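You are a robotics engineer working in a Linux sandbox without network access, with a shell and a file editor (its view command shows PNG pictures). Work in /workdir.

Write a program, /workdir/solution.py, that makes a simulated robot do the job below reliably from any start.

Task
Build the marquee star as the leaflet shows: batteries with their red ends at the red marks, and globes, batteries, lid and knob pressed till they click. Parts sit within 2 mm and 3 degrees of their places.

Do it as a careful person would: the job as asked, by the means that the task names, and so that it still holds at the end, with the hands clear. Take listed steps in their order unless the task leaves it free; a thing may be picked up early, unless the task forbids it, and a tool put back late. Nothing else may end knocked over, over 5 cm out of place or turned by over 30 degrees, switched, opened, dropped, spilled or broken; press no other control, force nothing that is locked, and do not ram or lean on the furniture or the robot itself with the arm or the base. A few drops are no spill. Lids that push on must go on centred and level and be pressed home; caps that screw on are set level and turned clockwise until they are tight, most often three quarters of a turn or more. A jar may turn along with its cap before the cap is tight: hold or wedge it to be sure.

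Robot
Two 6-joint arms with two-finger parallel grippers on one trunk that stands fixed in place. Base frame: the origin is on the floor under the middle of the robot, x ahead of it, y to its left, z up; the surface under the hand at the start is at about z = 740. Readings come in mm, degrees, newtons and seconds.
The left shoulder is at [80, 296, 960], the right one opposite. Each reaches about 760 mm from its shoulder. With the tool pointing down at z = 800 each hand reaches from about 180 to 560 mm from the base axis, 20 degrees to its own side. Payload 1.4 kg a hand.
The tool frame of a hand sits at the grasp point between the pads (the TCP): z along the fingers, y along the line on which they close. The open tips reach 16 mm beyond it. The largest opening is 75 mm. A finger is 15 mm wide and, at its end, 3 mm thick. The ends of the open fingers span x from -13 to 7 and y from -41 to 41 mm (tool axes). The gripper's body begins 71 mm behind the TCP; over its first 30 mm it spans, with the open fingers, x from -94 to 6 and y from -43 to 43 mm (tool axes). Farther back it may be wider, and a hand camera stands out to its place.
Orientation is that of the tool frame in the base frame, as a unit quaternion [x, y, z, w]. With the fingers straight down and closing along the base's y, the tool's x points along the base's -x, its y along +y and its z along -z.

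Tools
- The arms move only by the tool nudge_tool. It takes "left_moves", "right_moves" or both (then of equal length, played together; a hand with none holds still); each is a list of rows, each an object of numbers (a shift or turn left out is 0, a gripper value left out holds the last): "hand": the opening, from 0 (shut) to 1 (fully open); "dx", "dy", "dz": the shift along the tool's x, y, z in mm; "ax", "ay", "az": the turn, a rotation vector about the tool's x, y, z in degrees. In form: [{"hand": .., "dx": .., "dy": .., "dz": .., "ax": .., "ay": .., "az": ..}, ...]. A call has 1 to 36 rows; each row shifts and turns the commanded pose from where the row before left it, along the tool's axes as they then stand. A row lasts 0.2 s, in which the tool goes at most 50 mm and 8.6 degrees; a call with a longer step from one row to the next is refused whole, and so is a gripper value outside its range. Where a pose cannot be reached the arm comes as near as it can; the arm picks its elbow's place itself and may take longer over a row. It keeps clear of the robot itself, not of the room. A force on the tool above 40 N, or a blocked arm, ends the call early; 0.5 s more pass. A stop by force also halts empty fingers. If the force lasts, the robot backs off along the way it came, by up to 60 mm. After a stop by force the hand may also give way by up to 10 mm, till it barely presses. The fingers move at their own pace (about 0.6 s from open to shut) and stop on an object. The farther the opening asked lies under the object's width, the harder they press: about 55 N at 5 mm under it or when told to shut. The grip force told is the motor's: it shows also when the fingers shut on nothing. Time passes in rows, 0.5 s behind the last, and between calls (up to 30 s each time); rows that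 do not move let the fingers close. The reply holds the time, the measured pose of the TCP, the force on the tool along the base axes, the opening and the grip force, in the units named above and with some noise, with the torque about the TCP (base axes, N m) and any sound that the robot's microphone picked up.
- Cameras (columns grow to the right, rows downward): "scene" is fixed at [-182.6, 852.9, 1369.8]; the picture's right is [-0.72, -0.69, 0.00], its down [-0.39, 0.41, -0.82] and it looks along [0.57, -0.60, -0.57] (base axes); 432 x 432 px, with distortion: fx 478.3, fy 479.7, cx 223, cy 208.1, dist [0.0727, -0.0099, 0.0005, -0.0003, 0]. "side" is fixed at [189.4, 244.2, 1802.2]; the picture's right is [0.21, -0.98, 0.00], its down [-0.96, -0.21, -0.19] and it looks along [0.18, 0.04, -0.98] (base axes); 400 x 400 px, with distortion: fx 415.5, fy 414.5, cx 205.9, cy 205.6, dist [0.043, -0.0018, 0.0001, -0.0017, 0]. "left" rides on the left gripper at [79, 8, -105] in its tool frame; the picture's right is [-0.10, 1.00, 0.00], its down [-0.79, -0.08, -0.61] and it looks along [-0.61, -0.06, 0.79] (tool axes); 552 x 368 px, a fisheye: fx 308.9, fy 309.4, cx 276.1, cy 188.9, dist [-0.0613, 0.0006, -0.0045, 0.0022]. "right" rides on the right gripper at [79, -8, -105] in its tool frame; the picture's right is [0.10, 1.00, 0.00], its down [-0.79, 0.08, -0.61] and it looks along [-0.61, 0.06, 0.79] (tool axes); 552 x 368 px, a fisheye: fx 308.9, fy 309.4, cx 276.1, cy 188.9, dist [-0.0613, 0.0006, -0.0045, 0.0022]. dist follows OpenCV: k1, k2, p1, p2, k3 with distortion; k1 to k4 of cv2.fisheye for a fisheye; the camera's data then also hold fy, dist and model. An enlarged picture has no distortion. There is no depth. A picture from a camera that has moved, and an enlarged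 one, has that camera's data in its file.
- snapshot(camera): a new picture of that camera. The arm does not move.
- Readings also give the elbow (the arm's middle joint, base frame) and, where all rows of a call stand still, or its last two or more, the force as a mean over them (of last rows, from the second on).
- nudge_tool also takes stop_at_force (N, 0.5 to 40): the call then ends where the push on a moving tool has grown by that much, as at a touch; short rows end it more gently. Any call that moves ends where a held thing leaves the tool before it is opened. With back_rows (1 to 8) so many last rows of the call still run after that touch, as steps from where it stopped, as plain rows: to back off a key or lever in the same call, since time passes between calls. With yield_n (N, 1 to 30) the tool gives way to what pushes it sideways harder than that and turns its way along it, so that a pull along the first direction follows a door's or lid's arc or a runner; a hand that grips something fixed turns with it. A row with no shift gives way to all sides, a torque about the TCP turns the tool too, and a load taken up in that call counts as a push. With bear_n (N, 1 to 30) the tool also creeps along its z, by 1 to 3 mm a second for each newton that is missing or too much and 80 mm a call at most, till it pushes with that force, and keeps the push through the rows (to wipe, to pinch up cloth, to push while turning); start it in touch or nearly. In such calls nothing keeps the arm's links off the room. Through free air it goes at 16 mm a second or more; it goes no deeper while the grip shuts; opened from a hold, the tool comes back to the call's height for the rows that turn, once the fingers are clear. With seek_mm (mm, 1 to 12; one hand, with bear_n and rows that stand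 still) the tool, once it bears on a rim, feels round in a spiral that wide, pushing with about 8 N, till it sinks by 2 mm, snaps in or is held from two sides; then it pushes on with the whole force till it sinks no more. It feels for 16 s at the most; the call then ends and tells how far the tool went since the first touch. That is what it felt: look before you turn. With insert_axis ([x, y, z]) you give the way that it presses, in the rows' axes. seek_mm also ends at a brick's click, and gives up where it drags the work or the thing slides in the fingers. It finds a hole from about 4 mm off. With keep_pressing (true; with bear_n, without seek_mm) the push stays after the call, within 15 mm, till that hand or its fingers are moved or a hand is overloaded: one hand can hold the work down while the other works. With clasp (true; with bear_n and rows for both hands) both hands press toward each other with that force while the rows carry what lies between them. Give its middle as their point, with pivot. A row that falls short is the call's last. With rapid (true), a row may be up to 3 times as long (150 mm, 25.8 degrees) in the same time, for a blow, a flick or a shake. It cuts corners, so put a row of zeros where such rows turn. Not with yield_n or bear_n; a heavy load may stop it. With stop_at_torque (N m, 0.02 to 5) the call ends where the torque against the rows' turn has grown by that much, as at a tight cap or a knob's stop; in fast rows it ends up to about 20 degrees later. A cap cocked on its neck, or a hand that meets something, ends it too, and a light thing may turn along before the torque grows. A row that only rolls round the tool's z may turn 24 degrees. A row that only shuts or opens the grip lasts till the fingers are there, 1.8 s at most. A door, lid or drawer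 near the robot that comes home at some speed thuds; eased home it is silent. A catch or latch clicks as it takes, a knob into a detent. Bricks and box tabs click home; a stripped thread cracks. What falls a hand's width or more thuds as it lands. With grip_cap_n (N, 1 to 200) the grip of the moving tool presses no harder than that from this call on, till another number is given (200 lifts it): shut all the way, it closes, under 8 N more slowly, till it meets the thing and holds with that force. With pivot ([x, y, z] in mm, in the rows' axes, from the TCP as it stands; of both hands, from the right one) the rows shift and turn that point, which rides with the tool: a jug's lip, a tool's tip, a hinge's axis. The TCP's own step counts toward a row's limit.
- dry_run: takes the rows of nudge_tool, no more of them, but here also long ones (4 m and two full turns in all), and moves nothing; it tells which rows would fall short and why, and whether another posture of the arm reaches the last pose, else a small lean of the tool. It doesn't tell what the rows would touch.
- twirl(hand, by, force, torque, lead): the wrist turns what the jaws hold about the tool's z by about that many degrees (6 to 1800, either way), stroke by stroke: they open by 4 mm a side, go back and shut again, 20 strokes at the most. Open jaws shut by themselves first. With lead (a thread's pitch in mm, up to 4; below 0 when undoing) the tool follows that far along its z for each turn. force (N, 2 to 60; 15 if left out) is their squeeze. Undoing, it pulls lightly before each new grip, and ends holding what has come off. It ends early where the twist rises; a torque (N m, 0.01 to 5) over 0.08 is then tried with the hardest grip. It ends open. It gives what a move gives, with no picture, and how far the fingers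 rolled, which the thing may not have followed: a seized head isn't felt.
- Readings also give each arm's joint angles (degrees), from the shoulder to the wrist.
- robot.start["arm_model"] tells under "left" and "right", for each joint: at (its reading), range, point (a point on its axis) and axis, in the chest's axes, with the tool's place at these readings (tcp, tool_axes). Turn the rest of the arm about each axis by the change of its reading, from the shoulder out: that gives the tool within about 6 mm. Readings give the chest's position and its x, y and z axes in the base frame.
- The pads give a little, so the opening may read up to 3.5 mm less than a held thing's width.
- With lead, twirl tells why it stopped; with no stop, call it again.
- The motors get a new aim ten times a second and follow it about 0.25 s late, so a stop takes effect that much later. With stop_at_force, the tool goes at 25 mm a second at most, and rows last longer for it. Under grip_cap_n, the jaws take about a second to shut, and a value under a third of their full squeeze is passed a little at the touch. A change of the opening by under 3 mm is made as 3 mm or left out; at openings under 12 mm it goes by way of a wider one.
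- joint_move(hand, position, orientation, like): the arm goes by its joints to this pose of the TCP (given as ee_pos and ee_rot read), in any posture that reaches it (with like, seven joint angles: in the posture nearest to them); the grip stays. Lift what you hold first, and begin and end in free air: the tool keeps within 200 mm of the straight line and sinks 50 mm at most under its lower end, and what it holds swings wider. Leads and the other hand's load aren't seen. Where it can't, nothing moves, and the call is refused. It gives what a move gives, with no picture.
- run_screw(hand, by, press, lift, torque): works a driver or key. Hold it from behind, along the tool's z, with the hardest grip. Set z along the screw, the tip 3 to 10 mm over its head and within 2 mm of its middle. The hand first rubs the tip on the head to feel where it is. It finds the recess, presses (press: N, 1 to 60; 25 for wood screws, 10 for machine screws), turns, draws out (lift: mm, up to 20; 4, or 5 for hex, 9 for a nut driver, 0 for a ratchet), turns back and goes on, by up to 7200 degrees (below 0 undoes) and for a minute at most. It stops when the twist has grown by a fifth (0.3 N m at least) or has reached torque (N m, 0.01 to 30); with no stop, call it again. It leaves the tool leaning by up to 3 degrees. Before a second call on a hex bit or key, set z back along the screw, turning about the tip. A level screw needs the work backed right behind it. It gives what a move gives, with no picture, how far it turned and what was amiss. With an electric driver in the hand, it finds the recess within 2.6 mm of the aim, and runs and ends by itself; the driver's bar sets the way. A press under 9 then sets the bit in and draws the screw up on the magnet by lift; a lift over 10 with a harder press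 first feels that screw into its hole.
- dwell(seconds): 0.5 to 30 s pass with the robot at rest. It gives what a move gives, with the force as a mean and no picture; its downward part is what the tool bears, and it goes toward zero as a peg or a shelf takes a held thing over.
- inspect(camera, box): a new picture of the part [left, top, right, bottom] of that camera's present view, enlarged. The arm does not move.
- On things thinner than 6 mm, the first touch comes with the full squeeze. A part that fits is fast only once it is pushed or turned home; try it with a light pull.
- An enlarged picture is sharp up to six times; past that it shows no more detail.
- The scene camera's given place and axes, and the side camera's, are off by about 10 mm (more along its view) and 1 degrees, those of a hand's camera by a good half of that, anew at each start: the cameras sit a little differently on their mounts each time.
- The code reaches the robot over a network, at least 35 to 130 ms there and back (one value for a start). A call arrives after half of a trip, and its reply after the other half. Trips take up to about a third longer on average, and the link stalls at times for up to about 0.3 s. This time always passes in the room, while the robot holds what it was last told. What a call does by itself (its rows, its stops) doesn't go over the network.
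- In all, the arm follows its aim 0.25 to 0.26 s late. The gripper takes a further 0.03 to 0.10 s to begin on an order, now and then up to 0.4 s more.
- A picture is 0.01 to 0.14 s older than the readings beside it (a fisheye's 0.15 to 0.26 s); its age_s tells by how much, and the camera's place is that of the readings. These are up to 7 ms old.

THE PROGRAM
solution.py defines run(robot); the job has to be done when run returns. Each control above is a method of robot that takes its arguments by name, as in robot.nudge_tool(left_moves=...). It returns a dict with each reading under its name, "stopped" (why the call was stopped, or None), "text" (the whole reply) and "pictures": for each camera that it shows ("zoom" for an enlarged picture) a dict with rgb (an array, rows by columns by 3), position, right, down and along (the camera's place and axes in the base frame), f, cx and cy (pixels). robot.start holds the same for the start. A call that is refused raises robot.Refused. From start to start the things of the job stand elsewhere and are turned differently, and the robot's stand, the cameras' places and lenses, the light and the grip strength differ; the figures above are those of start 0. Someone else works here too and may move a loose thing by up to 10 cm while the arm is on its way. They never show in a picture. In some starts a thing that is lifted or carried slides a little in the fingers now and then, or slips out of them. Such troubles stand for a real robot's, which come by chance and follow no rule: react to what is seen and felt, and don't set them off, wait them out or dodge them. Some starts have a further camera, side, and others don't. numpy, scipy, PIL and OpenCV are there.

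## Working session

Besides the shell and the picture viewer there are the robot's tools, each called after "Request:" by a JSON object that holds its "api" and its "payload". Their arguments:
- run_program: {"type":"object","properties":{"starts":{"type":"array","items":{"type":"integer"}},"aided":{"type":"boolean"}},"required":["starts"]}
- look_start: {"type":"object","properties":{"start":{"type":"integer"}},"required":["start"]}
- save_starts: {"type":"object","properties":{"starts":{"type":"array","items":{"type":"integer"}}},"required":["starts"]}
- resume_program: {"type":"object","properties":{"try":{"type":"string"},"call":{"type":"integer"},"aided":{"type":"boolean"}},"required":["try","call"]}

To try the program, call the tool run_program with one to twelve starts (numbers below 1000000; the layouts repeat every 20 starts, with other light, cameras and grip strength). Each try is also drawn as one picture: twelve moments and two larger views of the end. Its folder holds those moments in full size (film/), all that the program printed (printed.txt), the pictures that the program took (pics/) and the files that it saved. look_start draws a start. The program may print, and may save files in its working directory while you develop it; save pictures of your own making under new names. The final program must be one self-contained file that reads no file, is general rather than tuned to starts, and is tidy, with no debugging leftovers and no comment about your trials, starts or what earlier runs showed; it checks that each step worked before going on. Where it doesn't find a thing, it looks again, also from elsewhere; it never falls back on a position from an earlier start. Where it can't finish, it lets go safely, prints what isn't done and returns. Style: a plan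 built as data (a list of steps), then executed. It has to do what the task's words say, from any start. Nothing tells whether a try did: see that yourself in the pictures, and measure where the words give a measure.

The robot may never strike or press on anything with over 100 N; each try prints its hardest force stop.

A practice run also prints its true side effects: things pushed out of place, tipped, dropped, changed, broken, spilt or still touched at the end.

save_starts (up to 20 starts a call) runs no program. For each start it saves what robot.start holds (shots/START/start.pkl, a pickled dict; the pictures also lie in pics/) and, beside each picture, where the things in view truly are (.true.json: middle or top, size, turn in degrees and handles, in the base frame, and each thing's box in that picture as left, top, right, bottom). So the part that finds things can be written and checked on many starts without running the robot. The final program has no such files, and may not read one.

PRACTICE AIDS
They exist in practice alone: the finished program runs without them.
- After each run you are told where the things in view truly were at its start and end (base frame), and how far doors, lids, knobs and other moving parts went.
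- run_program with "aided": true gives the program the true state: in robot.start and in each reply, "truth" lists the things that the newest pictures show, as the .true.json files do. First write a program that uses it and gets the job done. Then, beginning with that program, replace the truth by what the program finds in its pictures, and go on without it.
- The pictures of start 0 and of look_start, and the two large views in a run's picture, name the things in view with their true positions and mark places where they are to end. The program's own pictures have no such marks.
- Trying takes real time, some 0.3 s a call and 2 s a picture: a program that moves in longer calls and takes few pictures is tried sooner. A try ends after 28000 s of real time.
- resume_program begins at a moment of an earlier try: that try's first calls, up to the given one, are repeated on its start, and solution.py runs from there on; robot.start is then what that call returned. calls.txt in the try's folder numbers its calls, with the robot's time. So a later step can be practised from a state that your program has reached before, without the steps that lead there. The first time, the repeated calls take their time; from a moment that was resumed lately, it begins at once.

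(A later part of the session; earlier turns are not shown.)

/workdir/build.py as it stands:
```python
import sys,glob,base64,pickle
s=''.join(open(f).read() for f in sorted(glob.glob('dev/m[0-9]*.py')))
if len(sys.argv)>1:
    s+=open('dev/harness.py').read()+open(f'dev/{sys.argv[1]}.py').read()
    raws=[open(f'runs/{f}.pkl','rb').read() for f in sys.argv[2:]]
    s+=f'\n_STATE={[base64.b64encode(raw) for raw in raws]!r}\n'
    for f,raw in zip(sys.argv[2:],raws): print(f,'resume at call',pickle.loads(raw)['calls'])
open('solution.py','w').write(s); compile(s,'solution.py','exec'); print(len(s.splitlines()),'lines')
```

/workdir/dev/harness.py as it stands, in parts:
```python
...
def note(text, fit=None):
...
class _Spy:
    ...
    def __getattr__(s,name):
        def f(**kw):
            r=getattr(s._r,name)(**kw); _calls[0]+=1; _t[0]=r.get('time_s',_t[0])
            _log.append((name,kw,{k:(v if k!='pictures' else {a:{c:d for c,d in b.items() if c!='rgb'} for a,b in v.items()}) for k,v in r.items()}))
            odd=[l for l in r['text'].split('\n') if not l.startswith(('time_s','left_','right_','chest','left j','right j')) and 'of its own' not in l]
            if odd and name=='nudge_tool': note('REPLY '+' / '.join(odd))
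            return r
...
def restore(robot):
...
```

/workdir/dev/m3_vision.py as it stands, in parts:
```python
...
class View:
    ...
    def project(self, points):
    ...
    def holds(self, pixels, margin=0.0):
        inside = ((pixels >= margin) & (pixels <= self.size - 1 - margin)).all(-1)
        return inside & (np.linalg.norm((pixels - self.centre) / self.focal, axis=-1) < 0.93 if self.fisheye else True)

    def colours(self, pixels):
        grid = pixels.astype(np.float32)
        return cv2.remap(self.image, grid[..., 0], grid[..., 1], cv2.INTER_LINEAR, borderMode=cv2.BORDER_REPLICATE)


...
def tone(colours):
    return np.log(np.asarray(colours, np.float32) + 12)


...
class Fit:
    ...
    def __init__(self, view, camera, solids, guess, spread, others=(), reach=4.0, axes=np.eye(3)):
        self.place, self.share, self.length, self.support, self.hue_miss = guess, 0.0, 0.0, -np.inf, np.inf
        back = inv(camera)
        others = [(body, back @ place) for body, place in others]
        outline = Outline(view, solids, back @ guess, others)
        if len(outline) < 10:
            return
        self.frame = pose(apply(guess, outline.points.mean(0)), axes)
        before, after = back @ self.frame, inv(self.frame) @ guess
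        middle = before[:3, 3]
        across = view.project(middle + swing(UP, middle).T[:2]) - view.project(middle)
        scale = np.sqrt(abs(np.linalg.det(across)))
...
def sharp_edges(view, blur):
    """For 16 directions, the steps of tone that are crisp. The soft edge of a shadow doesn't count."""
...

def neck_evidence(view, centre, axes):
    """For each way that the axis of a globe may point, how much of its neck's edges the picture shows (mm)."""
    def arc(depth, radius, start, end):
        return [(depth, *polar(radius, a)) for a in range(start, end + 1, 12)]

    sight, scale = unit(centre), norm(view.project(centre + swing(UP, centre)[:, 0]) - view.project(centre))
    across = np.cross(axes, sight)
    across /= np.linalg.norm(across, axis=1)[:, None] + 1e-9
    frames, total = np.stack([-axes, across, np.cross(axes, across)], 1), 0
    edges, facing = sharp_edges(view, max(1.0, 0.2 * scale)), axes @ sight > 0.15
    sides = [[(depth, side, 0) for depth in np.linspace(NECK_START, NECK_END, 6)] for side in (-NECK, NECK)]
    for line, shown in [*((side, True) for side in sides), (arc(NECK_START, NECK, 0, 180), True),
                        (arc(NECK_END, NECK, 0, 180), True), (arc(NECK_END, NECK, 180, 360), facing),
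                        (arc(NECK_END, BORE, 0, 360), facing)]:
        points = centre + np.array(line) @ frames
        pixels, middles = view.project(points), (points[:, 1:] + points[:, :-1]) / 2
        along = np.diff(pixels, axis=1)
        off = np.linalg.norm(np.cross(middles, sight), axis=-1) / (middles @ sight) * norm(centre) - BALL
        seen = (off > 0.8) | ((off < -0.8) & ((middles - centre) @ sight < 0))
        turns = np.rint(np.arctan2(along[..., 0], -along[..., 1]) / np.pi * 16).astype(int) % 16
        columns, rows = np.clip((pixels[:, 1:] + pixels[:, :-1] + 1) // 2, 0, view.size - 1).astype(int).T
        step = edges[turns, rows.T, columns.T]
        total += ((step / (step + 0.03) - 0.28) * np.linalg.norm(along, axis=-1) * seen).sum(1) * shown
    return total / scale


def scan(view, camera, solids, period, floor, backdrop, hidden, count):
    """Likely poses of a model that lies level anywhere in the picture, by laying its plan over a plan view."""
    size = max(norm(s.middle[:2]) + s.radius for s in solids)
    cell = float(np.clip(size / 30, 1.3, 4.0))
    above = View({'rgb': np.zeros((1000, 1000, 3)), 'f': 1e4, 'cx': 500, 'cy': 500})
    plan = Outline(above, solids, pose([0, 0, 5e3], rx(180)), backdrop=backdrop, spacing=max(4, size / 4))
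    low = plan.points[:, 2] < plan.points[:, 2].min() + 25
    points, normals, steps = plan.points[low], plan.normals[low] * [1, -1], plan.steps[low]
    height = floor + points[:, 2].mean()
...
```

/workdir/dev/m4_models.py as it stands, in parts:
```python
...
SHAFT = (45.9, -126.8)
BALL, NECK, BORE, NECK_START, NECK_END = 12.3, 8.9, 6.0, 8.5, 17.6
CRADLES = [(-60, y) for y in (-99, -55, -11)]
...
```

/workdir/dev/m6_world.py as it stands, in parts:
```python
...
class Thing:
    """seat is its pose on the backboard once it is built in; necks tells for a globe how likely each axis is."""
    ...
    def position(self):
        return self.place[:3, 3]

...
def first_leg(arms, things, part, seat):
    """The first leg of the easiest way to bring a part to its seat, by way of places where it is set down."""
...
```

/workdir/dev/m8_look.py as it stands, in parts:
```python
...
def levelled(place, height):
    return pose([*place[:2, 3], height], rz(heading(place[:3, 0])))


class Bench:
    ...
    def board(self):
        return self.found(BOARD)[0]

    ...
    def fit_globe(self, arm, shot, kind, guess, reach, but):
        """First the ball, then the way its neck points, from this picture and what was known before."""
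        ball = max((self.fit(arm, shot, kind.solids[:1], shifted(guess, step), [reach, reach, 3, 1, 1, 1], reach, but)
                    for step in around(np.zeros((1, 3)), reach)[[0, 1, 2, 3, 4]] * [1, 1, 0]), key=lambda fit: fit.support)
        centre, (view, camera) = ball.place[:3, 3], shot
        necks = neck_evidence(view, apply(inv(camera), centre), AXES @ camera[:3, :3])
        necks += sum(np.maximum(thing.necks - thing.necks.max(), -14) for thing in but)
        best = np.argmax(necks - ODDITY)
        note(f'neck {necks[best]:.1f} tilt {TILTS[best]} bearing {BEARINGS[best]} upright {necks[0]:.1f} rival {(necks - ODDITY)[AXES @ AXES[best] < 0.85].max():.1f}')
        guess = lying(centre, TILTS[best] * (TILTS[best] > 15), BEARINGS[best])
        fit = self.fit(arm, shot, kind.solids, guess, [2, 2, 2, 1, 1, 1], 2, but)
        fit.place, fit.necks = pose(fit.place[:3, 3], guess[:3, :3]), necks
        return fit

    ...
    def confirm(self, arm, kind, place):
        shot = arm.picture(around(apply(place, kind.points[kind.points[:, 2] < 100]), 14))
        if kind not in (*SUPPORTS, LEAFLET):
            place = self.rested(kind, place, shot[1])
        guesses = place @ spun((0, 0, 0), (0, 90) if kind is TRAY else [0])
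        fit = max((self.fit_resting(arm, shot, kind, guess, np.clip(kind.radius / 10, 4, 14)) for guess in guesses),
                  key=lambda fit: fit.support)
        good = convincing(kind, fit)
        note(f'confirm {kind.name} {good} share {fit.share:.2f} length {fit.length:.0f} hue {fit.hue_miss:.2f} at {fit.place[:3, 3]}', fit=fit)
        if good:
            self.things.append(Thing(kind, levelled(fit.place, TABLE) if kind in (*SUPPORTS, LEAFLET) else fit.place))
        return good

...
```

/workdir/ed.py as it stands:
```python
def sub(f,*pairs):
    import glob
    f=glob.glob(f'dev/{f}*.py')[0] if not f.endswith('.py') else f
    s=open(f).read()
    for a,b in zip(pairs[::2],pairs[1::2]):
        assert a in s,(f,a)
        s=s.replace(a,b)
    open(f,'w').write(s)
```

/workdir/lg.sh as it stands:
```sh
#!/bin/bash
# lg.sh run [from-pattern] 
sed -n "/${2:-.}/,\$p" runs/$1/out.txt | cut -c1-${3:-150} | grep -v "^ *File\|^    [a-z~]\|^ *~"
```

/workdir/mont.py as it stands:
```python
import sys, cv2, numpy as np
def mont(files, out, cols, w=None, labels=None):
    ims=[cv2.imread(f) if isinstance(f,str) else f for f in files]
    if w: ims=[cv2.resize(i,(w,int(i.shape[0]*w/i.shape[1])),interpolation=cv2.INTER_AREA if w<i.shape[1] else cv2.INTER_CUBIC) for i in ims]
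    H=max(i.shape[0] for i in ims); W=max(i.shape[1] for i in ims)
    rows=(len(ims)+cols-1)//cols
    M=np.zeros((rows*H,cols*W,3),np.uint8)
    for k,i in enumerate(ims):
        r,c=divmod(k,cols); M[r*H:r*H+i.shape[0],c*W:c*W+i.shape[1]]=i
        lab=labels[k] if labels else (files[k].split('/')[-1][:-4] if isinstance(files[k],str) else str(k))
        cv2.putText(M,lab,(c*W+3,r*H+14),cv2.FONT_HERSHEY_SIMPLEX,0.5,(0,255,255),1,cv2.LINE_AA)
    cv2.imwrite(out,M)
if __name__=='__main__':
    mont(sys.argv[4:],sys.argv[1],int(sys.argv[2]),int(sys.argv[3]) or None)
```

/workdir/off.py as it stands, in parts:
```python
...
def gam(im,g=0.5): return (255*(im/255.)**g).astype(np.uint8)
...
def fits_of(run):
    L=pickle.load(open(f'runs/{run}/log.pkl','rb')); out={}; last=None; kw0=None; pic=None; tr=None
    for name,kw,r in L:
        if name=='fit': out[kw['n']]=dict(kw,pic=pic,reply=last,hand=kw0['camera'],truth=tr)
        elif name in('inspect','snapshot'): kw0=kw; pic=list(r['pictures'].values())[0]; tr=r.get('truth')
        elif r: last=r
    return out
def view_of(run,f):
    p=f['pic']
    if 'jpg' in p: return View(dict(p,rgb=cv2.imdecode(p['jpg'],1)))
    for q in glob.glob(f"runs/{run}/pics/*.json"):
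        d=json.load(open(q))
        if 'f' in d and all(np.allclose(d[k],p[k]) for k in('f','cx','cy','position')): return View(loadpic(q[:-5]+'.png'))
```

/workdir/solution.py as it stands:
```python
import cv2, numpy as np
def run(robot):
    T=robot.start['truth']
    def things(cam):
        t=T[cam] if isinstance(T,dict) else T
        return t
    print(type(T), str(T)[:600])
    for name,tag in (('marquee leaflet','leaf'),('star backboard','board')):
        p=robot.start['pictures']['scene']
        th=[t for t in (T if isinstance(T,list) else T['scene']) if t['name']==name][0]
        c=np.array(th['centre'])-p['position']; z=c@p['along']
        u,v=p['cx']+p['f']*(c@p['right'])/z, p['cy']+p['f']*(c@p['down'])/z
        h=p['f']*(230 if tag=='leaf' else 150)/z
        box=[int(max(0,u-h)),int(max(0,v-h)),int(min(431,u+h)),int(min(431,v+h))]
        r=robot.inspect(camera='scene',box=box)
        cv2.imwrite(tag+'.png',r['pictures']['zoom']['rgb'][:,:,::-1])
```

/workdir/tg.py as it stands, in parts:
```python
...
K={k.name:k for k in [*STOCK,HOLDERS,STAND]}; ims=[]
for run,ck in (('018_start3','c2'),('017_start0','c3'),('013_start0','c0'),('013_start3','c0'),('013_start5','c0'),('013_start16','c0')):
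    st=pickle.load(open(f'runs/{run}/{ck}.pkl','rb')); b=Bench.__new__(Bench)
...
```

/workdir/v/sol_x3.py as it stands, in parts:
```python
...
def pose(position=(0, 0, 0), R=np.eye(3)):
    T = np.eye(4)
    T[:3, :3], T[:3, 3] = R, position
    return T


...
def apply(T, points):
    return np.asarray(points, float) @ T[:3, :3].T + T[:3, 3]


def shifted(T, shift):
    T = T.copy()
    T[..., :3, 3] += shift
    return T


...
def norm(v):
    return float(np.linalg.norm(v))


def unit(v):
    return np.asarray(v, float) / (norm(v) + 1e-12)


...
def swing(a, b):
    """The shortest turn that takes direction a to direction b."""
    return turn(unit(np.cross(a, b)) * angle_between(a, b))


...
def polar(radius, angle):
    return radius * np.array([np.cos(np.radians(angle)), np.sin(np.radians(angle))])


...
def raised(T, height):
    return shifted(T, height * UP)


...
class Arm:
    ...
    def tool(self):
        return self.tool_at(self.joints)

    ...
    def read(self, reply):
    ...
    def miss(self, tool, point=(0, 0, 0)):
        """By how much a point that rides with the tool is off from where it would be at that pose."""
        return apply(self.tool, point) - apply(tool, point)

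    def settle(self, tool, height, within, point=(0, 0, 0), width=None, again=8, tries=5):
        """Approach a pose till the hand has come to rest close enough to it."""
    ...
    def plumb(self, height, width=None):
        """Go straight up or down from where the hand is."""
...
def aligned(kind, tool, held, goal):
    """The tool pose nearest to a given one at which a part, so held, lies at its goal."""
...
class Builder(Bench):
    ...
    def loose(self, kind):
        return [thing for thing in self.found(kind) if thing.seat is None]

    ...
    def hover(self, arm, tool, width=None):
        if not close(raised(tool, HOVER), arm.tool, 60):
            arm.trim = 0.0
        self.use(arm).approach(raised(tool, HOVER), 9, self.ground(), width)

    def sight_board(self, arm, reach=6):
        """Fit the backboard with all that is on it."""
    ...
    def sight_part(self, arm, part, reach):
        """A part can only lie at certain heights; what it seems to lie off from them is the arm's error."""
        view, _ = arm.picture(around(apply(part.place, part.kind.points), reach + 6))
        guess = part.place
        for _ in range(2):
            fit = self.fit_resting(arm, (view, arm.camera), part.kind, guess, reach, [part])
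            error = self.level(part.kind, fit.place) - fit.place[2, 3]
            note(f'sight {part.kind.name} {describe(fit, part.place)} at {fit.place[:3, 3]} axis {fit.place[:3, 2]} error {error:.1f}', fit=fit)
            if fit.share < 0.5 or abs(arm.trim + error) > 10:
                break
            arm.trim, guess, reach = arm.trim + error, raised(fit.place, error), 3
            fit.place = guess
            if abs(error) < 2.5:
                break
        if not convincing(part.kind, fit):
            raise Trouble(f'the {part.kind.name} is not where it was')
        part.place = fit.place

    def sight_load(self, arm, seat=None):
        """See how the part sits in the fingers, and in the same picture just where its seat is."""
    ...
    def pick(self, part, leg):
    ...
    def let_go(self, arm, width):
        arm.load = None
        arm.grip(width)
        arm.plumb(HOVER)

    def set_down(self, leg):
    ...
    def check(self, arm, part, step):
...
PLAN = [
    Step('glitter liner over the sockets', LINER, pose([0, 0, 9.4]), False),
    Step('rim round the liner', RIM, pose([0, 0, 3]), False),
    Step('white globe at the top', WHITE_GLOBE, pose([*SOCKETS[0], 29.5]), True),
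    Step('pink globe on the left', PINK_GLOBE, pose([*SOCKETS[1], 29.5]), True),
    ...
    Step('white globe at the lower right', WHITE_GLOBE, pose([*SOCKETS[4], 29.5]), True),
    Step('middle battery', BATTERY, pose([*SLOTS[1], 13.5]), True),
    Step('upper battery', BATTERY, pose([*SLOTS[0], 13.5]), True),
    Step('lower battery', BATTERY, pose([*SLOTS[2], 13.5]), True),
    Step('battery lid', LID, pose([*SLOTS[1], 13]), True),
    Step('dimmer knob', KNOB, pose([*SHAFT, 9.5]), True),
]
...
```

View /workdir/v/a.png

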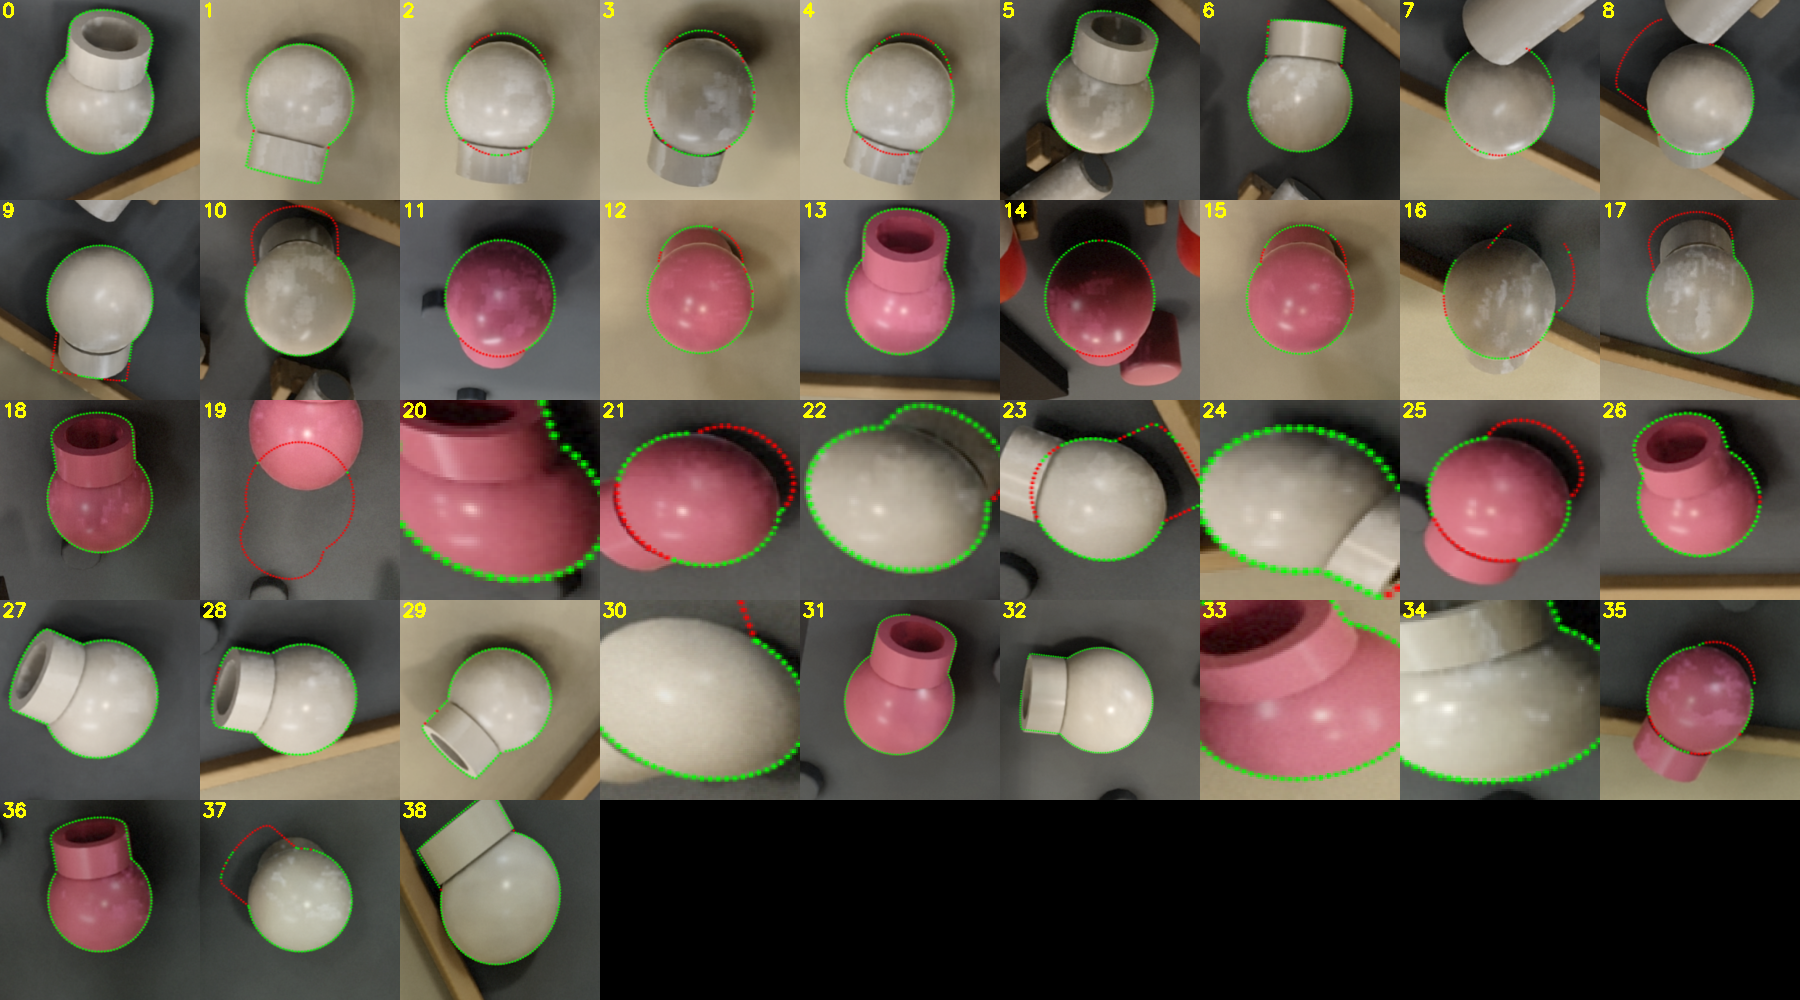

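```bash
cd /workdir; python3 - <<'E'
exec(open('ed.py').read())
sub('m3',"        total += ((step / (step + 0.03) - 0.28) * np.linalg.norm(along, axis=-1) * seen).sum(1) * shown",
"""        worth = np.where(off > 0, step / (step + 0.03) - 0.25, step / (step + 0.12) - 0.36)
        total += (worth * np.linalg.norm(along, axis=-1) * seen).sum(1) * shown""")
E
python3 tg.py | cut -c1-170 | sed 's/\[[^]]*\]//g; s/old//'
```

```text
0 018 8 1.00    t92 b49 60.8 tilt 90 bearing 48 upright 10.8 rival 25.0 0.6s
1 018 9 0.98    t131 b148 37.8 tilt 135 bearing 147 upright 0.3 rival 10.8 0.5s
2 018 10 0.94    t99 b158 24.8 tilt 132 bearing 147 upright 3.1 rival 11.6 0.5s
3 018 11 0.76    t83 b162 22.0 tilt 171 bearing 39 upright 4.0 rival 15.3 0.6s
4 018 12 0.96    t87 b159 25.5 tilt 129 bearing 147 upright 1.0 rival 15.3 0.4s
5 018 14 1.00    t80 b303 59.1 tilt 78 bearing 303 upright 7.3 rival 23.8 0.5s
6 018 15 0.95    t91 b303 31.1 tilt 90 bearing 303 upright 0.0 rival 12.2 0.5s
7 018 16 0.55    t76 b302 13.7 tilt 90 bearing 72 upright 2.4 rival 10.0 0.5s
8 018 17 0.67    t55 b302 19.4 tilt 87 bearing 174 upright 2.8 rival 14.4 0.4s
9 018 18 0.72    t75 b302 24.8 tilt 141 bearing 291 upright 4.4 rival 17.9 0.5s
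10 018 20 0.59    t0 b0 39.8 tilt 63 bearing 276 upright 17.1 rival 22.9 0.4s
11 018 30 0.99    t90 b138 14.2 tilt 93 bearing 138 upright 6.1 rival 13.3 0.5s
12 018 32 0.93    t55 b177 14.2 tilt 3 bearing 348 upright 11.7 rival 7.2 0.4s
13 018 40 1.00    t93 b358 57.6 tilt 90 bearing 357 upright 10.9 rival 24.2 0.5s
14 018 42 0.51    t90 b90 32.4 tilt 51 bearing 303 upright 7.4 rival 23.1 0.5s
15 018 44 0.86    t0 b0 16.5 tilt 3 bearing 342 upright 14.0 rival 12.9 0.4s
16 017 1 0.73    t94 b218 40.0 tilt 60 bearing 57 upright 12.9 rival 28.0 0.5s
17 017 4 0.71    t0 b0 39.2 tilt 54 bearing 297 upright 18.9 rival 27.8 0.5s
18 017 15 1.00    t92 b332 58.4 tilt 90 bearing 333 upright 3.9 rival 31.5 0.5s
19 017 16 0.02    t92 b332 19.7 tilt 87 bearing 39 upright 3.7 rival 17.8 0.4s
20 013 30 0.97    t86 b334 54.0 tilt 84 bearing 333 upright 10.2 rival 28.8 0.4s
21 013 31 0.43    t88 b104 19.4 tilt 90 bearing 3 upright 3.4 rival 18.5 0.5s
22 013 32 0.79    t128 b279 42.9 tilt 66 bearing 300 upright 17.3 rival 26.1 0.4s
23 013 33 0.60    t92 b54 32.1 tilt 75 bearing 282 upright 7.5 rival 27.4 0.4s
24 013 34 0.98    t93 b217 48.6 tilt 93 bearing 219 upright 0.6 rival 30.4 0.3s
25 013 29 0.99    t88 b139 18.4 tilt 90 bearing 138 upright 3.0 rival 16.0 0.4s
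26 013 30 0.98    t92 b357 49.7 tilt 90 bearing 357 upright 9.1 rival 32.1 0.5s
27 013 34 1.00    t85 b50 62.5 tilt 90 bearing 48 upright 6.7 rival 17.1 0.6s
28 013 36 0.96    t83 b64 59.0 tilt 90 bearing 60 upright 4.1 rival 16.9 0.6s
29 013 43 0.94    t119 b159 59.6 tilt 129 bearing 150 upright -0.6 rival 18.5 0.5s
30 013 29 0.59    t95 b123 23.2 tilt 102 bearing 6 upright 3.0 rival 18.0 0.5s
31 013 34 1.00    t93 b9 51.6 tilt 90 bearing 9 upright 1.6 rival 16.2 0.7s
32 013 38 1.00    t86 b111 56.2 tilt 90 bearing 108 upright 0.9 rival 8.4 0.7s
33 013 51 0.89    t86 b271 44.7 tilt 87 bearing 270 upright 8.2 rival 23.8 0.5s
34 013 28 0.98    t88 b356 56.6 tilt 90 bearing 354 upright 7.1 rival 22.9 0.6s
35 013 33 0.49    t89 b154 26.7 tilt 81 bearing 327 upright 9.5 rival 22.4 0.5s
36 013 34 0.99    t82 b8 58.8 tilt 87 bearing 9 upright 6.9 rival 29.6 0.6s
37 013 35 0.63    t0 b0 23.1 tilt 84 bearing 27 upright 13.1 rival 20.6 0.5s
38 013 41 0.99    t92 b356 34.0 tilt 90 bearing 357 upright 0.0 rival 26.1 0.7s
```

```bash
cd /workdir; python3 - <<'E'
exec(open('ed.py').read())
s=open('dev/m3_vision.py').read()
i,j=s.index('def neck_evidence'),s.index('def scan(')
s=s[:i]+'''def neck_evidence(view, centre, axes):
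    """For each way that the axis of a globe may point, how much of its neck's outline the picture shows (mm).

    A neck that points toward the camera must also show its dark bore.
    """
    sight, scale = unit(centre), norm(view.project(centre + swing(UP, centre)[:, 0]) - view.project(centre))
    across, facing = np.cross(axes, sight), axes @ sight
    across /= np.linalg.norm(across, axis=1)[:, None] + 1e-9
    frames = np.stack([-axes, across, np.cross(axes, across) * -np.sign(facing)[:, None]], 1)
    side = np.array([(depth, NECK, 0) for depth in np.arange(8, NECK_END, 1.5)])
    end = [(NECK_END, *polar(NECK, a)) for a in range(0, 181, 10)]
    points = centre + np.r_[side, end, side[::-1] * [1, -1, 1]] @ frames
    pixels, middles = view.project(points), (points[:, 1:] + points[:, :-1]) / 2
    along = np.diff(pixels, axis=1)
    beyond = np.linalg.norm(np.cross(middles, sight), axis=-1) / (middles @ sight) * norm(centre) > BALL + 0.7
    turns = np.rint(np.arctan2(along[..., 0], -along[..., 1]) / np.pi * 16).astype(int) % 16
    columns, rows = np.clip((pixels[:, 1:] + pixels[:, :-1] + 1) // 2, 0, view.size - 1).astype(int).T
    step = sharp_edges(view, max(1.0, 0.2 * scale))[turns, rows.T, columns.T]
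    outline = ((step / (step + 0.03) - 0.25) * np.linalg.norm(along, axis=-1) * beyond).sum(1) / scale
    face = centre + np.array([(NECK_END, *polar(r, a)) for r in (4, 7.4) for a in range(0, 360, 45)]) @ frames
    light = tone(view.colours(view.project(face))).mean(-1).reshape(-1, 2, 8)
    darker = np.clip(light[:, 1] - light[:, 0], -0.5, 0.5).mean(1)
    return outline + 30 * (darker - 0.2) * np.clip(4 * facing - 0.5, 0, 1)


'''+s[j:]
open('dev/m3_vision.py','w').write(s)
sub('m4','BALL, NECK, BORE, NECK_START, NECK_END = 12.3, 8.9, 6.0, 8.5, 17.6','BALL, NECK, NECK_END = 12.3, 8.9, 17.6')
E
python3 tg.py | cut -c1-170 | sed 's/\[[^]]*\]//g; s/old//' | cut -d' ' -f1,4-20
```

```text
0 1.00    t92 b49 32.0 tilt 96 bearing 48 upright 9.5 rival 15.0 0.5s
1 0.98    t131 b148 19.7 tilt 132 bearing 147 upright -0.4 rival 11.0 0.4s
2 0.94    t99 b158 18.9 tilt 132 bearing 147 upright 2.6 rival 12.0 0.3s
3 0.92    t83 b162 22.3 tilt 138 bearing 147 upright 3.7 rival 10.1 0.4s
4 0.96    t87 b159 20.0 tilt 132 bearing 147 upright 1.1 rival 9.8 0.4s
5 0.98    t80 b303 34.4 tilt 84 bearing 303 upright 7.2 rival 16.6 0.4s
6 0.95    t91 b303 24.8 tilt 87 bearing 303 upright 0.0 rival 9.2 0.4s
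7 0.49    t76 b302 6.5 tilt 90 bearing 12 upright 3.0 rival 6.1 0.3s
8 0.89    t55 b302 12.0 tilt 78 bearing 303 upright 2.6 rival 8.9 0.3s
9 0.71    t75 b302 18.2 tilt 90 bearing 300 upright 4.5 rival 9.7 0.4s
10 1.00    t0 b0 17.7 tilt 0 bearing 24 upright 17.7 rival 13.0 0.4s
11 0.99    t90 b138 13.2 tilt 90 bearing 138 upright 5.9 rival 11.0 0.5s
12 0.93    t55 b177 14.6 tilt 3 bearing 327 upright 12.6 rival 5.4 0.3s
13 1.00    t93 b358 29.7 tilt 90 bearing 357 upright 10.5 rival 14.6 0.4s
14 0.57    t90 b90 15.5 tilt 3 bearing 21 upright 8.6 rival 11.9 0.5s
15 0.87    t0 b0 16.3 tilt 3 bearing 15 upright 14.6 rival 7.7 0.4s
16 0.64    t94 b218 22.0 tilt 78 bearing 48 upright 13.3 rival 13.3 0.5s
17 1.00    t0 b0 19.3 tilt 0 bearing 24 upright 19.3 rival 13.5 0.4s
18 1.00    t92 b332 29.4 tilt 96 bearing 333 upright 7.2 rival 14.5 0.6s
19 0.02    t92 b332 11.0 tilt 90 bearing 129 upright 3.2 rival 10.1 0.5s
20 0.97    t86 b334 26.6 tilt 96 bearing 330 upright 11.2 rival 14.1 0.5s
21 1.00    t88 b104 19.7 tilt 93 bearing 102 upright 2.3 rival 14.7 0.5s
22 0.90    t128 b279 20.0 tilt 90 bearing 300 upright 17.3 rival 17.3 0.4s
23 0.99    t92 b54 23.3 tilt 90 bearing 57 upright 7.5 rival 20.6 0.4s
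24 0.88    t93 b217 23.3 tilt 96 bearing 222 upright 1.2 rival 17.9 0.4s
25 0.99    t88 b139 18.4 tilt 90 bearing 138 upright 2.6 rival 14.8 0.5s
26 0.98    t92 b357 28.2 tilt 93 bearing 357 upright 9.8 rival 12.8 0.5s
27 1.00    t85 b50 25.8 tilt 93 bearing 48 upright 5.7 rival 16.2 0.5s
28 0.85    t83 b64 22.7 tilt 93 bearing 57 upright 4.5 rival 15.0 0.4s
29 0.98    t119 b159 25.7 tilt 132 bearing 147 upright -0.8 rival 18.3 0.3s
30 1.00    t95 b123 19.0 tilt 96 bearing 126 upright 4.3 rival 14.7 0.3s
31 1.00    t93 b9 32.7 tilt 96 bearing 9 upright -1.5 rival 13.5 0.5s
32 0.99    t86 b111 24.2 tilt 87 bearing 111 upright 0.5 rival 8.1 0.5s
33 0.86    t86 b271 25.5 tilt 90 bearing 273 upright 9.5 rival 9.7 0.4s
34 0.97    t88 b356 24.7 tilt 93 bearing 351 upright 7.7 rival 17.1 0.4s
35 0.94    t89 b154 21.1 tilt 90 bearing 153 upright 8.5 rival 12.3 0.4s
36 1.00    t82 b8 26.5 tilt 90 bearing 6 upright 6.4 rival 15.2 0.4s
37 1.00    t0 b0 13.9 tilt 0 bearing 24 upright 13.9 rival 9.0 0.4s
38 0.99    t92 b356 27.4 tilt 93 bearing 357 upright 0.0 rival 10.8 0.6s
```

```bash
cd /workdir; python3 - <<'E'
exec(open('ed.py').read())
sub('m9','pose([0, 0, 9.4])','pose([0, 0, 11.4])','pose([0, 0, 3]), False','pose([0, 0, 5]), False',', 29.5])',', 31.5])',', 13.5])',', 14.5])','pose([*SLOTS[1], 13])','pose([*SLOTS[1], 16])','pose([*SHAFT, 9.5])','pose([*SHAFT, 11.5])',
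"        part.place = fit.place\n\n    def sight_load","        part.place, part.necks = fit.place, getattr(fit, 'necks', part.necks)\n\n    def sight_load")
sub('m8',"""            self.things.append(Thing(kind, levelled(fit.place, TABLE) if kind in (*SUPPORTS, LEAFLET) else fit.place))""",
"""            self.things.append(Thing(kind, levelled(fit.place, TABLE) if kind in (*SUPPORTS, LEAFLET) else fit.place))
            self.things[-1].necks = fit.necks""")
sub('m3',"guess, 0.0, 0.0, -np.inf, np.inf\n","guess, 0.0, 0.0, -np.inf, np.inf\n        self.necks = np.zeros(1)\n")
sub('m9',"getattr(fit, 'necks', part.necks)","fit.necks")
sub('dev/harness.py',"{a:{c:d for c,d in b.items() if c!='rgb'} for a,b in v.items()}","{a:{c:d for c,d in b.items() if c!='rgb'}|dict(jpg=cv2.imencode('.jpg',b['rgb'],[cv2.IMWRITE_JPEG_QUALITY,95,cv2.IMWRITE_JPEG_SAMPLING_FACTOR,cv2.IMWRITE_JPEG_SAMPLING_FACTOR_444])[1]) for a,b in v.items()}")
E
cat > dev/x4.py <<'E'
def trial(b,step,part,offset):
    leg=first_leg(b.arms,b.things,part,b.board.place@step.seat); note(f'leg {leg.arm.name} {leg.last} {leg.cost:.1f} put z {leg.put[:3,2]}')
    if not leg.last: return
    b.pick(part,leg); arm,put,kind=leg.arm,leg.put,part.kind; clear=kind.entry+3
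    b.hover(arm,put); b.sight_board(arm)
    for h in (HOVER-clear,8):
        b.sight_load(arm,step.seat); held=inv(arm.load[1]); put=aligned(kind,put,held,b.board.place@step.seat)
        point=held[:3,3]+held[:3,2]*kind.points[:,2].min()
        arm.settle(shifted(raised(put,clear),offset),h,0.7,point)
    arm.plumb(-9); note(f'down miss {arm.miss(put,point)} force {arm.force}')
    arm.plumb(-6); note(f'down miss {arm.miss(put,point)} force {arm.force}')
    b.sight_board(arm)
    r=arm.robot.nudge_tool(**{arm.name+'_moves':[{}]*3},bear_n=15,seek_mm=4,insert_axis=(-arm.tool[2,:3]).tolist())
    arm.read(r); arm.aim=arm.readings.copy(); note(f'SEEK stopped {r["stopped"]} miss {arm.miss(put,point)} force {arm.force}')
    b.sight_board(arm); b.sight_load(arm,step.seat)
    b.let_go(arm,leg.width+SLACK); b.check(arm,part,step); part.seat=inv(b.board.place)@part.place
def main(robot):
    b=restore(robot)
    trial(b,PLAN[11],b.loose(KNOB)[0],[2.5,0,0])
    for s,off in ((2,[0,2.5,0]),(5,[-2,-2,0])):
        part=min(b.loose(WHITE_GLOBE),key=lambda t:norm(t.position[:2]-[472,50]))
        if s==2: part.place=pose([474,50,763.6])
        for _ in range(3):
            leg=first_leg(b.arms,b.things,part,b.board.place@PLAN[s].seat)
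            if leg.last: break
            b.pick(part,leg); b.set_down(leg)
        trial(b,PLAN[s],part,off)
E
python3 build.py x4 013_start0/c0
```

```text
013_start0/c0 resume at call 62
1711 lines
```

Request:
{"api": "resume_program", "payload": {"try": "runs/013_start0", "call": 62}}

```text
start 0: the program ran to its end; ended at 295 s after 67 calls; force stops 0; side effects: none; picture: runs/021_start0/film.png
truly, at the start (base frame, mm): star backboard middle [445.0, 291.0, 751.0], turned -96.0 degrees; glitter liner middle [444.0, 577.0, 775.0], turned -83.0 degrees; star rim middle [445.0, 577.0, 759.0], turned -83.0 degrees; white globe middle [502.0, 121.0, 758.0], turned 145.0 degrees; pink globe middle [514.0, 41.0, 758.0], turned -167.0 degrees; white globe middle [557.0, -65.0, 758.0], turned -52.0 degrees; white globe middle [472.0, 50.0, 761.0], turned -89.0 degrees; pink globe middle [454.0, -2.0, 758.0], turned 62.0 degrees; battery middle [333.0, 72.0, 760.0], turned -89.0 degrees; battery middle [377.0, 73.0, 760.0], turned -89.0 degrees; battery middle [421.0, 74.0, 760.0], turned -89.0 degrees; battery lid middle [356.0, -42.0, 755.0], turned -89.0 degrees; dimmer knob middle [408.0, -34.0, 754.0], turned -69.0 degrees; globe tray middle [433.0, 14.0, 749.0], turned -89.0 degrees; star tray middle [439.0, 577.0, 753.0], turned -83.0 degrees; marquee leaflet middle [713.0, 282.0, 873.0], turned -92.0 degrees
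truly, at the end (base frame, mm): star backboard middle [438.0, 292.0, 751.0], turned -100.0 degrees; glitter liner middle [444.0, 577.0, 775.0], turned -83.0 degrees; star rim middle [445.0, 577.0, 759.0], turned -83.0 degrees; white globe middle [452.0, 165.0, 752.0], turned -89.0 degrees; pink globe middle [514.0, 41.0, 758.0], turned -167.0 degrees; white globe middle [557.0, -65.0, 758.0], turned -52.0 degrees; white globe middle [517.0, 278.0, 769.0], turned 102.0 degrees; pink globe middle [454.0, -2.0, 758.0], turned 62.0 degrees; battery middle [333.0, 72.0, 760.0], turned -89.0 degrees; battery middle [377.0, 73.0, 760.0], turned -89.0 degrees; battery middle [421.0, 74.0, 760.0], turned -89.0 degrees; battery lid middle [356.0, -42.0, 755.0], turned -89.0 degrees; dimmer knob middle [331.0, 265.0, 760.0], turned 81.0 degrees; globe tray middle [433.0, 14.0, 749.0], turned -89.0 degrees; marquee leaflet middle [713.0, 282.0, 873.0], turned -92.0 degrees; star tray middle [439.0, 577.0, 753.0], turned -83.0 degrees
<run_path>.Trouble: the white globe is not where it was
```

```bash
cd /workdir; ./lg.sh 021_start0 . 260 | grep -v "settle"
```

```text
restored, off 4.732050260540862
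  62    0.0 leg left True 0.3 put z [ 0.  0. -1.]
  64  129.9 sight knob share 1.00 length 54 off [-1.43 -1.37  3.64 -0.35 -0.18 -1.93] at [408.27 -34.49 745.79] axis [-0.    0.01  1.  ] error 0.2 [f001]
  64  129.9 take changes by [ 1.91  0.36 -3.86  0.36  0.16  0.  ] cost 0.1
  66  135.3 gripped width 16.3 for 18 miss [-0.38  0.41 -2.12] force [ 0.69 -0.13  1.12]
  67  138.0 lifted width 16.3 force [ 0.2  0.1 -1.2]
  70  146.7 board share 0.96 length 1265 off [ 1.48 -0.21 -2.45 -0.1  -0.26 -0.03] [f002]
  71  146.7 held knob share 0.44 length 38 off [-0.3  -0.46  0.4  -2.3   1.71  0.16] in tool [ 0.47 -0.15 20.81] [f003]
  71  146.7 seat share 0.98 length 291 off [ 0.29  0.38  0.2  -0.01 -0.02 -0.06] [f004]
  76  158.0 held knob share 0.43 length 39 off [-0.08 -0.07  0.18  0.74 -0.21 -0.07] in tool [ 0.56 -0.14 20.63] [f005]
  76  158.0 seat share 0.96 length 305 off [-0.48 -0.36 -0.16 -0.05  0.04  0.07] [f006]
  79  165.1 down miss [1.56 0.1  5.89] force [0.4 1.1 1.1]
  80  166.7 down miss [1.22 0.69 5.33] force [-1.  -0.9  7.3]
  81  166.7 board share 0.93 length 1166 off [-0.54 -0.15 -3.33 -0.17 -0.28  0.12] [f007]
  82  183.7 REPLY the left tool went since the first touch: [0.6, -0.3, 0.2]
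  82  183.7 SEEK stopped None miss [ 2.26 -0.11  5.08] force [-0.56 -0.27  9.52]
  83  183.7 board share 0.94 length 1197 off [ 1.92 -0.48 -4.55 -0.28 -0.63 -0.1 ] [f008]
  84  183.7 held knob share 0.50 length 40 off [-0.05 -0.08  0.23  0.14  0.02 -0.06] in tool [ 0.65 -0.15 20.4 ] [f009]
  84  183.7 seat share 0.99 length 327 off [ 0.27  0.27  0.43 -0.02 -0.02 -0.11] [f010]
  88  191.4 board share 0.93 length 1225 off [-1.01 -6.63 -3.09 -0.12 -0.21 -3.67] [f011]
  89  191.4 check knob share 0.96 length 64 off [ 0.18  0.42 -0.36 -1.9   0.69  0.17] [f012]
  89  191.4 leg left True 0.0 put z [-0. -0. -1.]
  91  196.3 neck 14.0 tilt 0 bearing 0 upright 14.0 rival 13.0
  91  196.3 sight white globe share 1.00 length 82 off [-1.99 -0.17  2.3   0.    0.    0.  ] at [472.01  49.83 765.9 ] axis [0. 0. 1.] error -2.3 [f013]
  91  196.3 take changes by [-1.41 -1.41  0.    0.    0.    0.  ] cost 0.0
  93  202.3 gripped width 23.2 for 24.6 miss [ 0.36 -0.76  2.88] force [-0.09  0.18  0.74]
  94  204.9 lifted width 23.2 force [-0.1 -0.2 -1.6]
  97  215.2 board share 0.90 length 1265 off [-1.18  0.74 -2.47 -0.18 -0.47 -0.12] [f014]
  98  215.2 held white globe share 0.80 length 66 off [ 0.04 -0.06 -1.36 -1.4   0.93 -1.16] in tool [ 0.75  0.07 13.34] [f015]
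  98  215.2 seat share 0.96 length 252 off [-0.23 -0.28  0.32 -0.01  0.08 -0.06] [f016]
 101  221.8 held white globe share 0.89 length 67 off [-0.13 -0.07 -0.27  0.03  0.08 -0.24] in tool [ 0.61  0.02 13.61] [f017]
 101  221.8 seat share 0.99 length 167 off [ 0.07  0.39 -0.17  0.03  0.01  0.04] [f018]
 104  229.2 down miss [0.26 2.12 7.86] force [-1.4 -0.2  2.8]
 105  230.8 down miss [0.26 1.94 7.84] force [-1.1  1.   3.5]
 106  230.8 board share 0.87 length 1162 off [ 0.22  0.15 -3.17 -0.2  -0.5  -0.03] [f019]
 107  239.1 REPLY the left tool went since the first touch: [-1.6, -3.5, -7.2] / heard: snap / stopped in row 3 (left hand): it sank and bears again, or is held from two sides; the commanded pose is now the measured one
 107  239.1 SEEK stopped stopped in row 3 (left hand): it sank and bears again, or is held from two sides; the commanded pose is now the measured one miss [-1.17 -1.03  0.87] force [-1.28  1.6   8.59]
 108  239.1 board share 0.88 length 1138 off [ 0.73 -0.93 -2.56 -0.11 -0.65 -0.45] [f020]
 109  239.1 held white globe share 0.91 length 67 off [-0.09 -0.1  -0.19 -0.09 -0.    0.28] in tool [ 0.46  0.01 13.8 ] [f021]
 109  239.1 seat share 0.92 length 122 off [-0.27 -0.04  0.3  -0.02  0.01  0.03] [f022]
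 113  246.7 board share 0.88 length 1184 off [ 0.5  -0.27 -2.97 -0.29 -0.49  0.03] [f023]
 114  246.7 check white globe share 0.94 length 82 off [ 0.73  0.56  2.66 -0.66  0.62  0.29] [f024]
 116  256.6 neck 23.0 tilt 90 bearing 54 upright 8.2 rival 17.1
 116  256.6 sight white globe share 1.00 length 91 off [ 1.89 -4.82 -4.06 -0.35 -2.22 -0.01] at [503.38 123.59 757.65] axis [0.59 0.81 0.  ] error 0.6 [f025]
 116  256.6 take changes by [-4.64  4.82  0.89  0.03  2.22 -0.35] cost 0.6
 119  265.4 gripped width 23.2 for 24.6 miss [ 1.3   0.95 -1.17] force [ 0.35 -0.33  1.63]
 120  268.0 lifted width 23.2 force [ 0.  -0.2 -1.2]
 122  275.4 held white globe share 0.81 length 76 off [-2.54 -0.05  0.33 -0.31 -1.56  2.2 ] in tool [-0.61  0.04  9.52] [f026]
 122  275.4 set-down changes by [ 0.84 -0.05  2.5  -0.03 -1.4   0.31] costs [0.01 0.01 0.02 0.02] tilt 90
 124  280.6 set down miss [ 4.14 -2.24 -0.24] force [ 1.5 -0.8  4.9]
 125  282.0 relaxed miss [ 4.22 -1.45  0.46] force [-0.75  0.06  0.33]
 127  286.4 leg left True 6.2 put z [ 0.11  0.63 -0.77]
 129  295.0 neck 15.8 tilt 96 bearing 54 upright -10.1 rival -2.1
 129  295.0 sight white globe share 0.60 length 91 off [  1.71   4.51   2.15 126.02   0.57   5.72] at [446.1  165.97 750.76] axis [ 0.58  0.8  -0.1 ] error 1.5 [f027]
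Traceback (most recent call last):
<run_path>.Trouble: the white globe is not where it was

real 187.87767386436462 cpu 11.86400476
```

```bash
cd /workdir; python3 mont.py v/a.png 4 440 runs/021_start0/f0{01,03,05,09,12,17,21,27}.jpg
```

```text
(no output)
```

View /workdir/v/a.png

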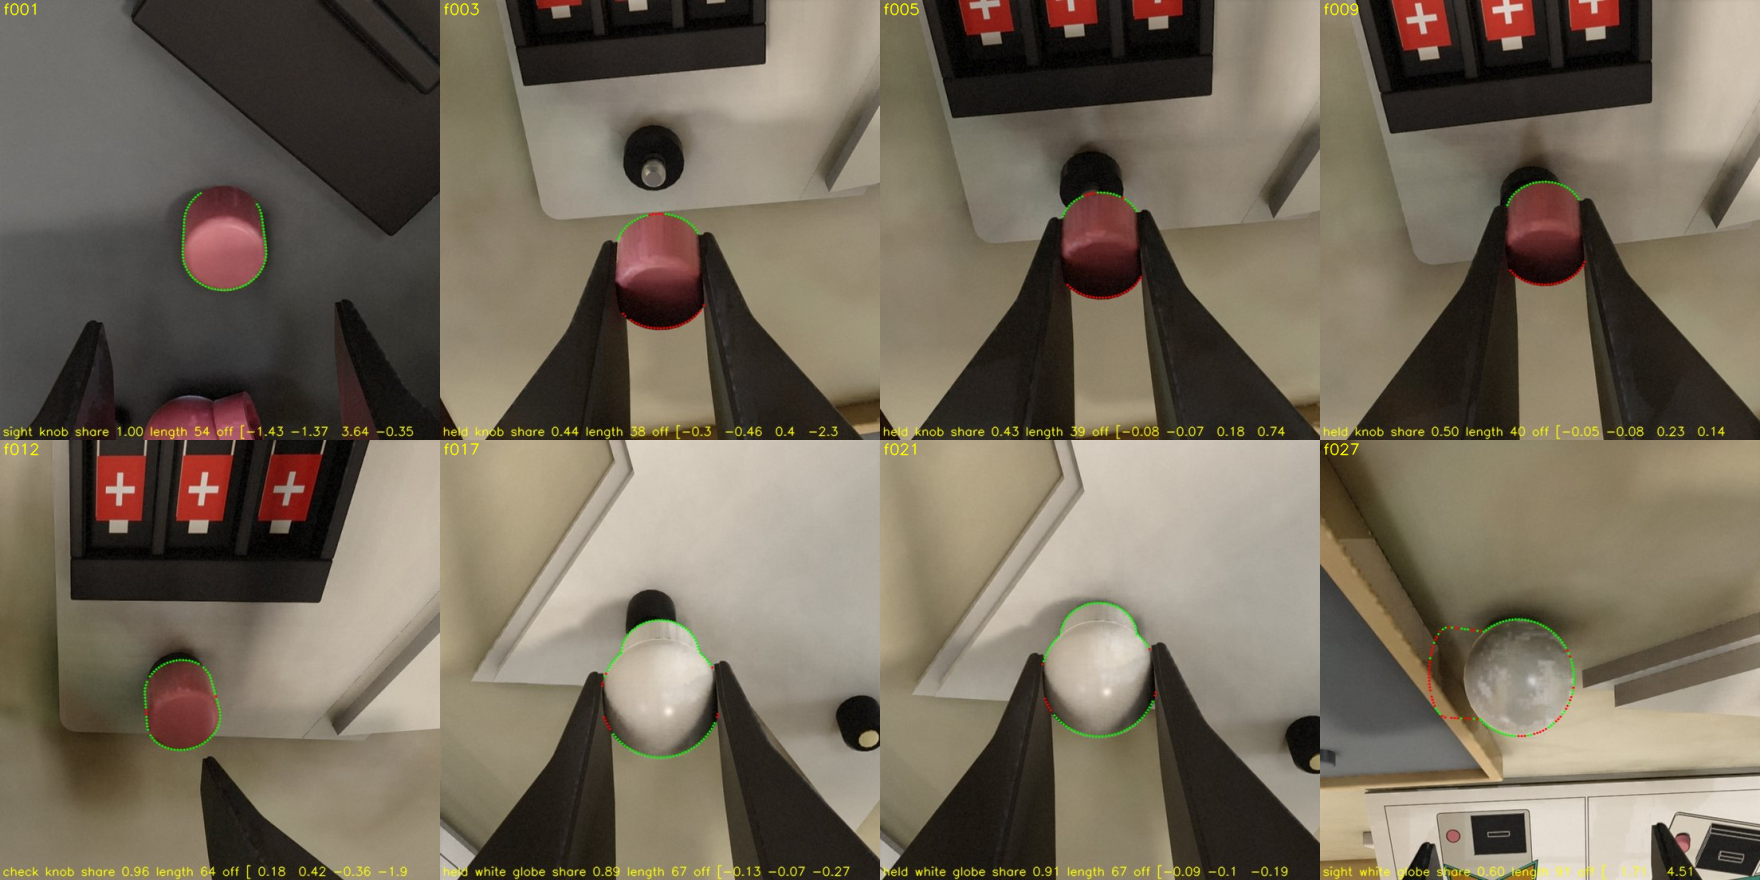

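```bash
cd /workdir; cat > t.py <<'E'
exec(open('off.py').read())
ims=[]
for run,ns in (('021_start0',(4,11)),('013_start3',range(2,16)),('013_start5',range(2,16))):
    F=fits_of(run)
    for n in ns:
        f=F.get(n)
        if not f or not f['text'].startswith(('board','seat')) : continue
        v=view_of(run,f)
        if v is None: continue
        T=inv(f['camera'])@f['place']@pose([*SHAFT,0 if run[:3]=='021' else -2])
        c=v.project(apply(T,[0,0,14])); sc=v.focal[0]/T[2,3]; 
        if not v.holds(c,20): continue
        el=np.degrees(np.arcsin(-unit(T[:3,3])@T[:3,2]))
        r=16*sc; k=300/(2*r)
        M=np.array([[k,0,150-k*c[0]],[0,k,150-k*c[1]]]); im=cv2.warpAffine(gam(v.image,0.6)[:,:,::-1].copy(),M,(300,300),flags=cv2.INTER_CUBIC)
        for z in (5,11,14,17,20,23):
            u=(v.project(apply(T,[0,0,z]))-c)*k+150; cv2.circle(im,tuple(np.int32(u)),2,(0,0,255) if z!=17 else (0,255,0),-1)
        cv2.putText(im,f'{run[:3]} {n} el{el:.0f} {sc:.1f}',(2,14),0,0.5,(0,255,255),1); ims.append((-sc*(el<62)*1.0,im))
ims=[i for _,i in sorted(ims,key=lambda x:x[0])][:10]
mont(ims,'v/a.png',5,labels=['']*10)
E
python3 t.py
```

```text
(no output)
```

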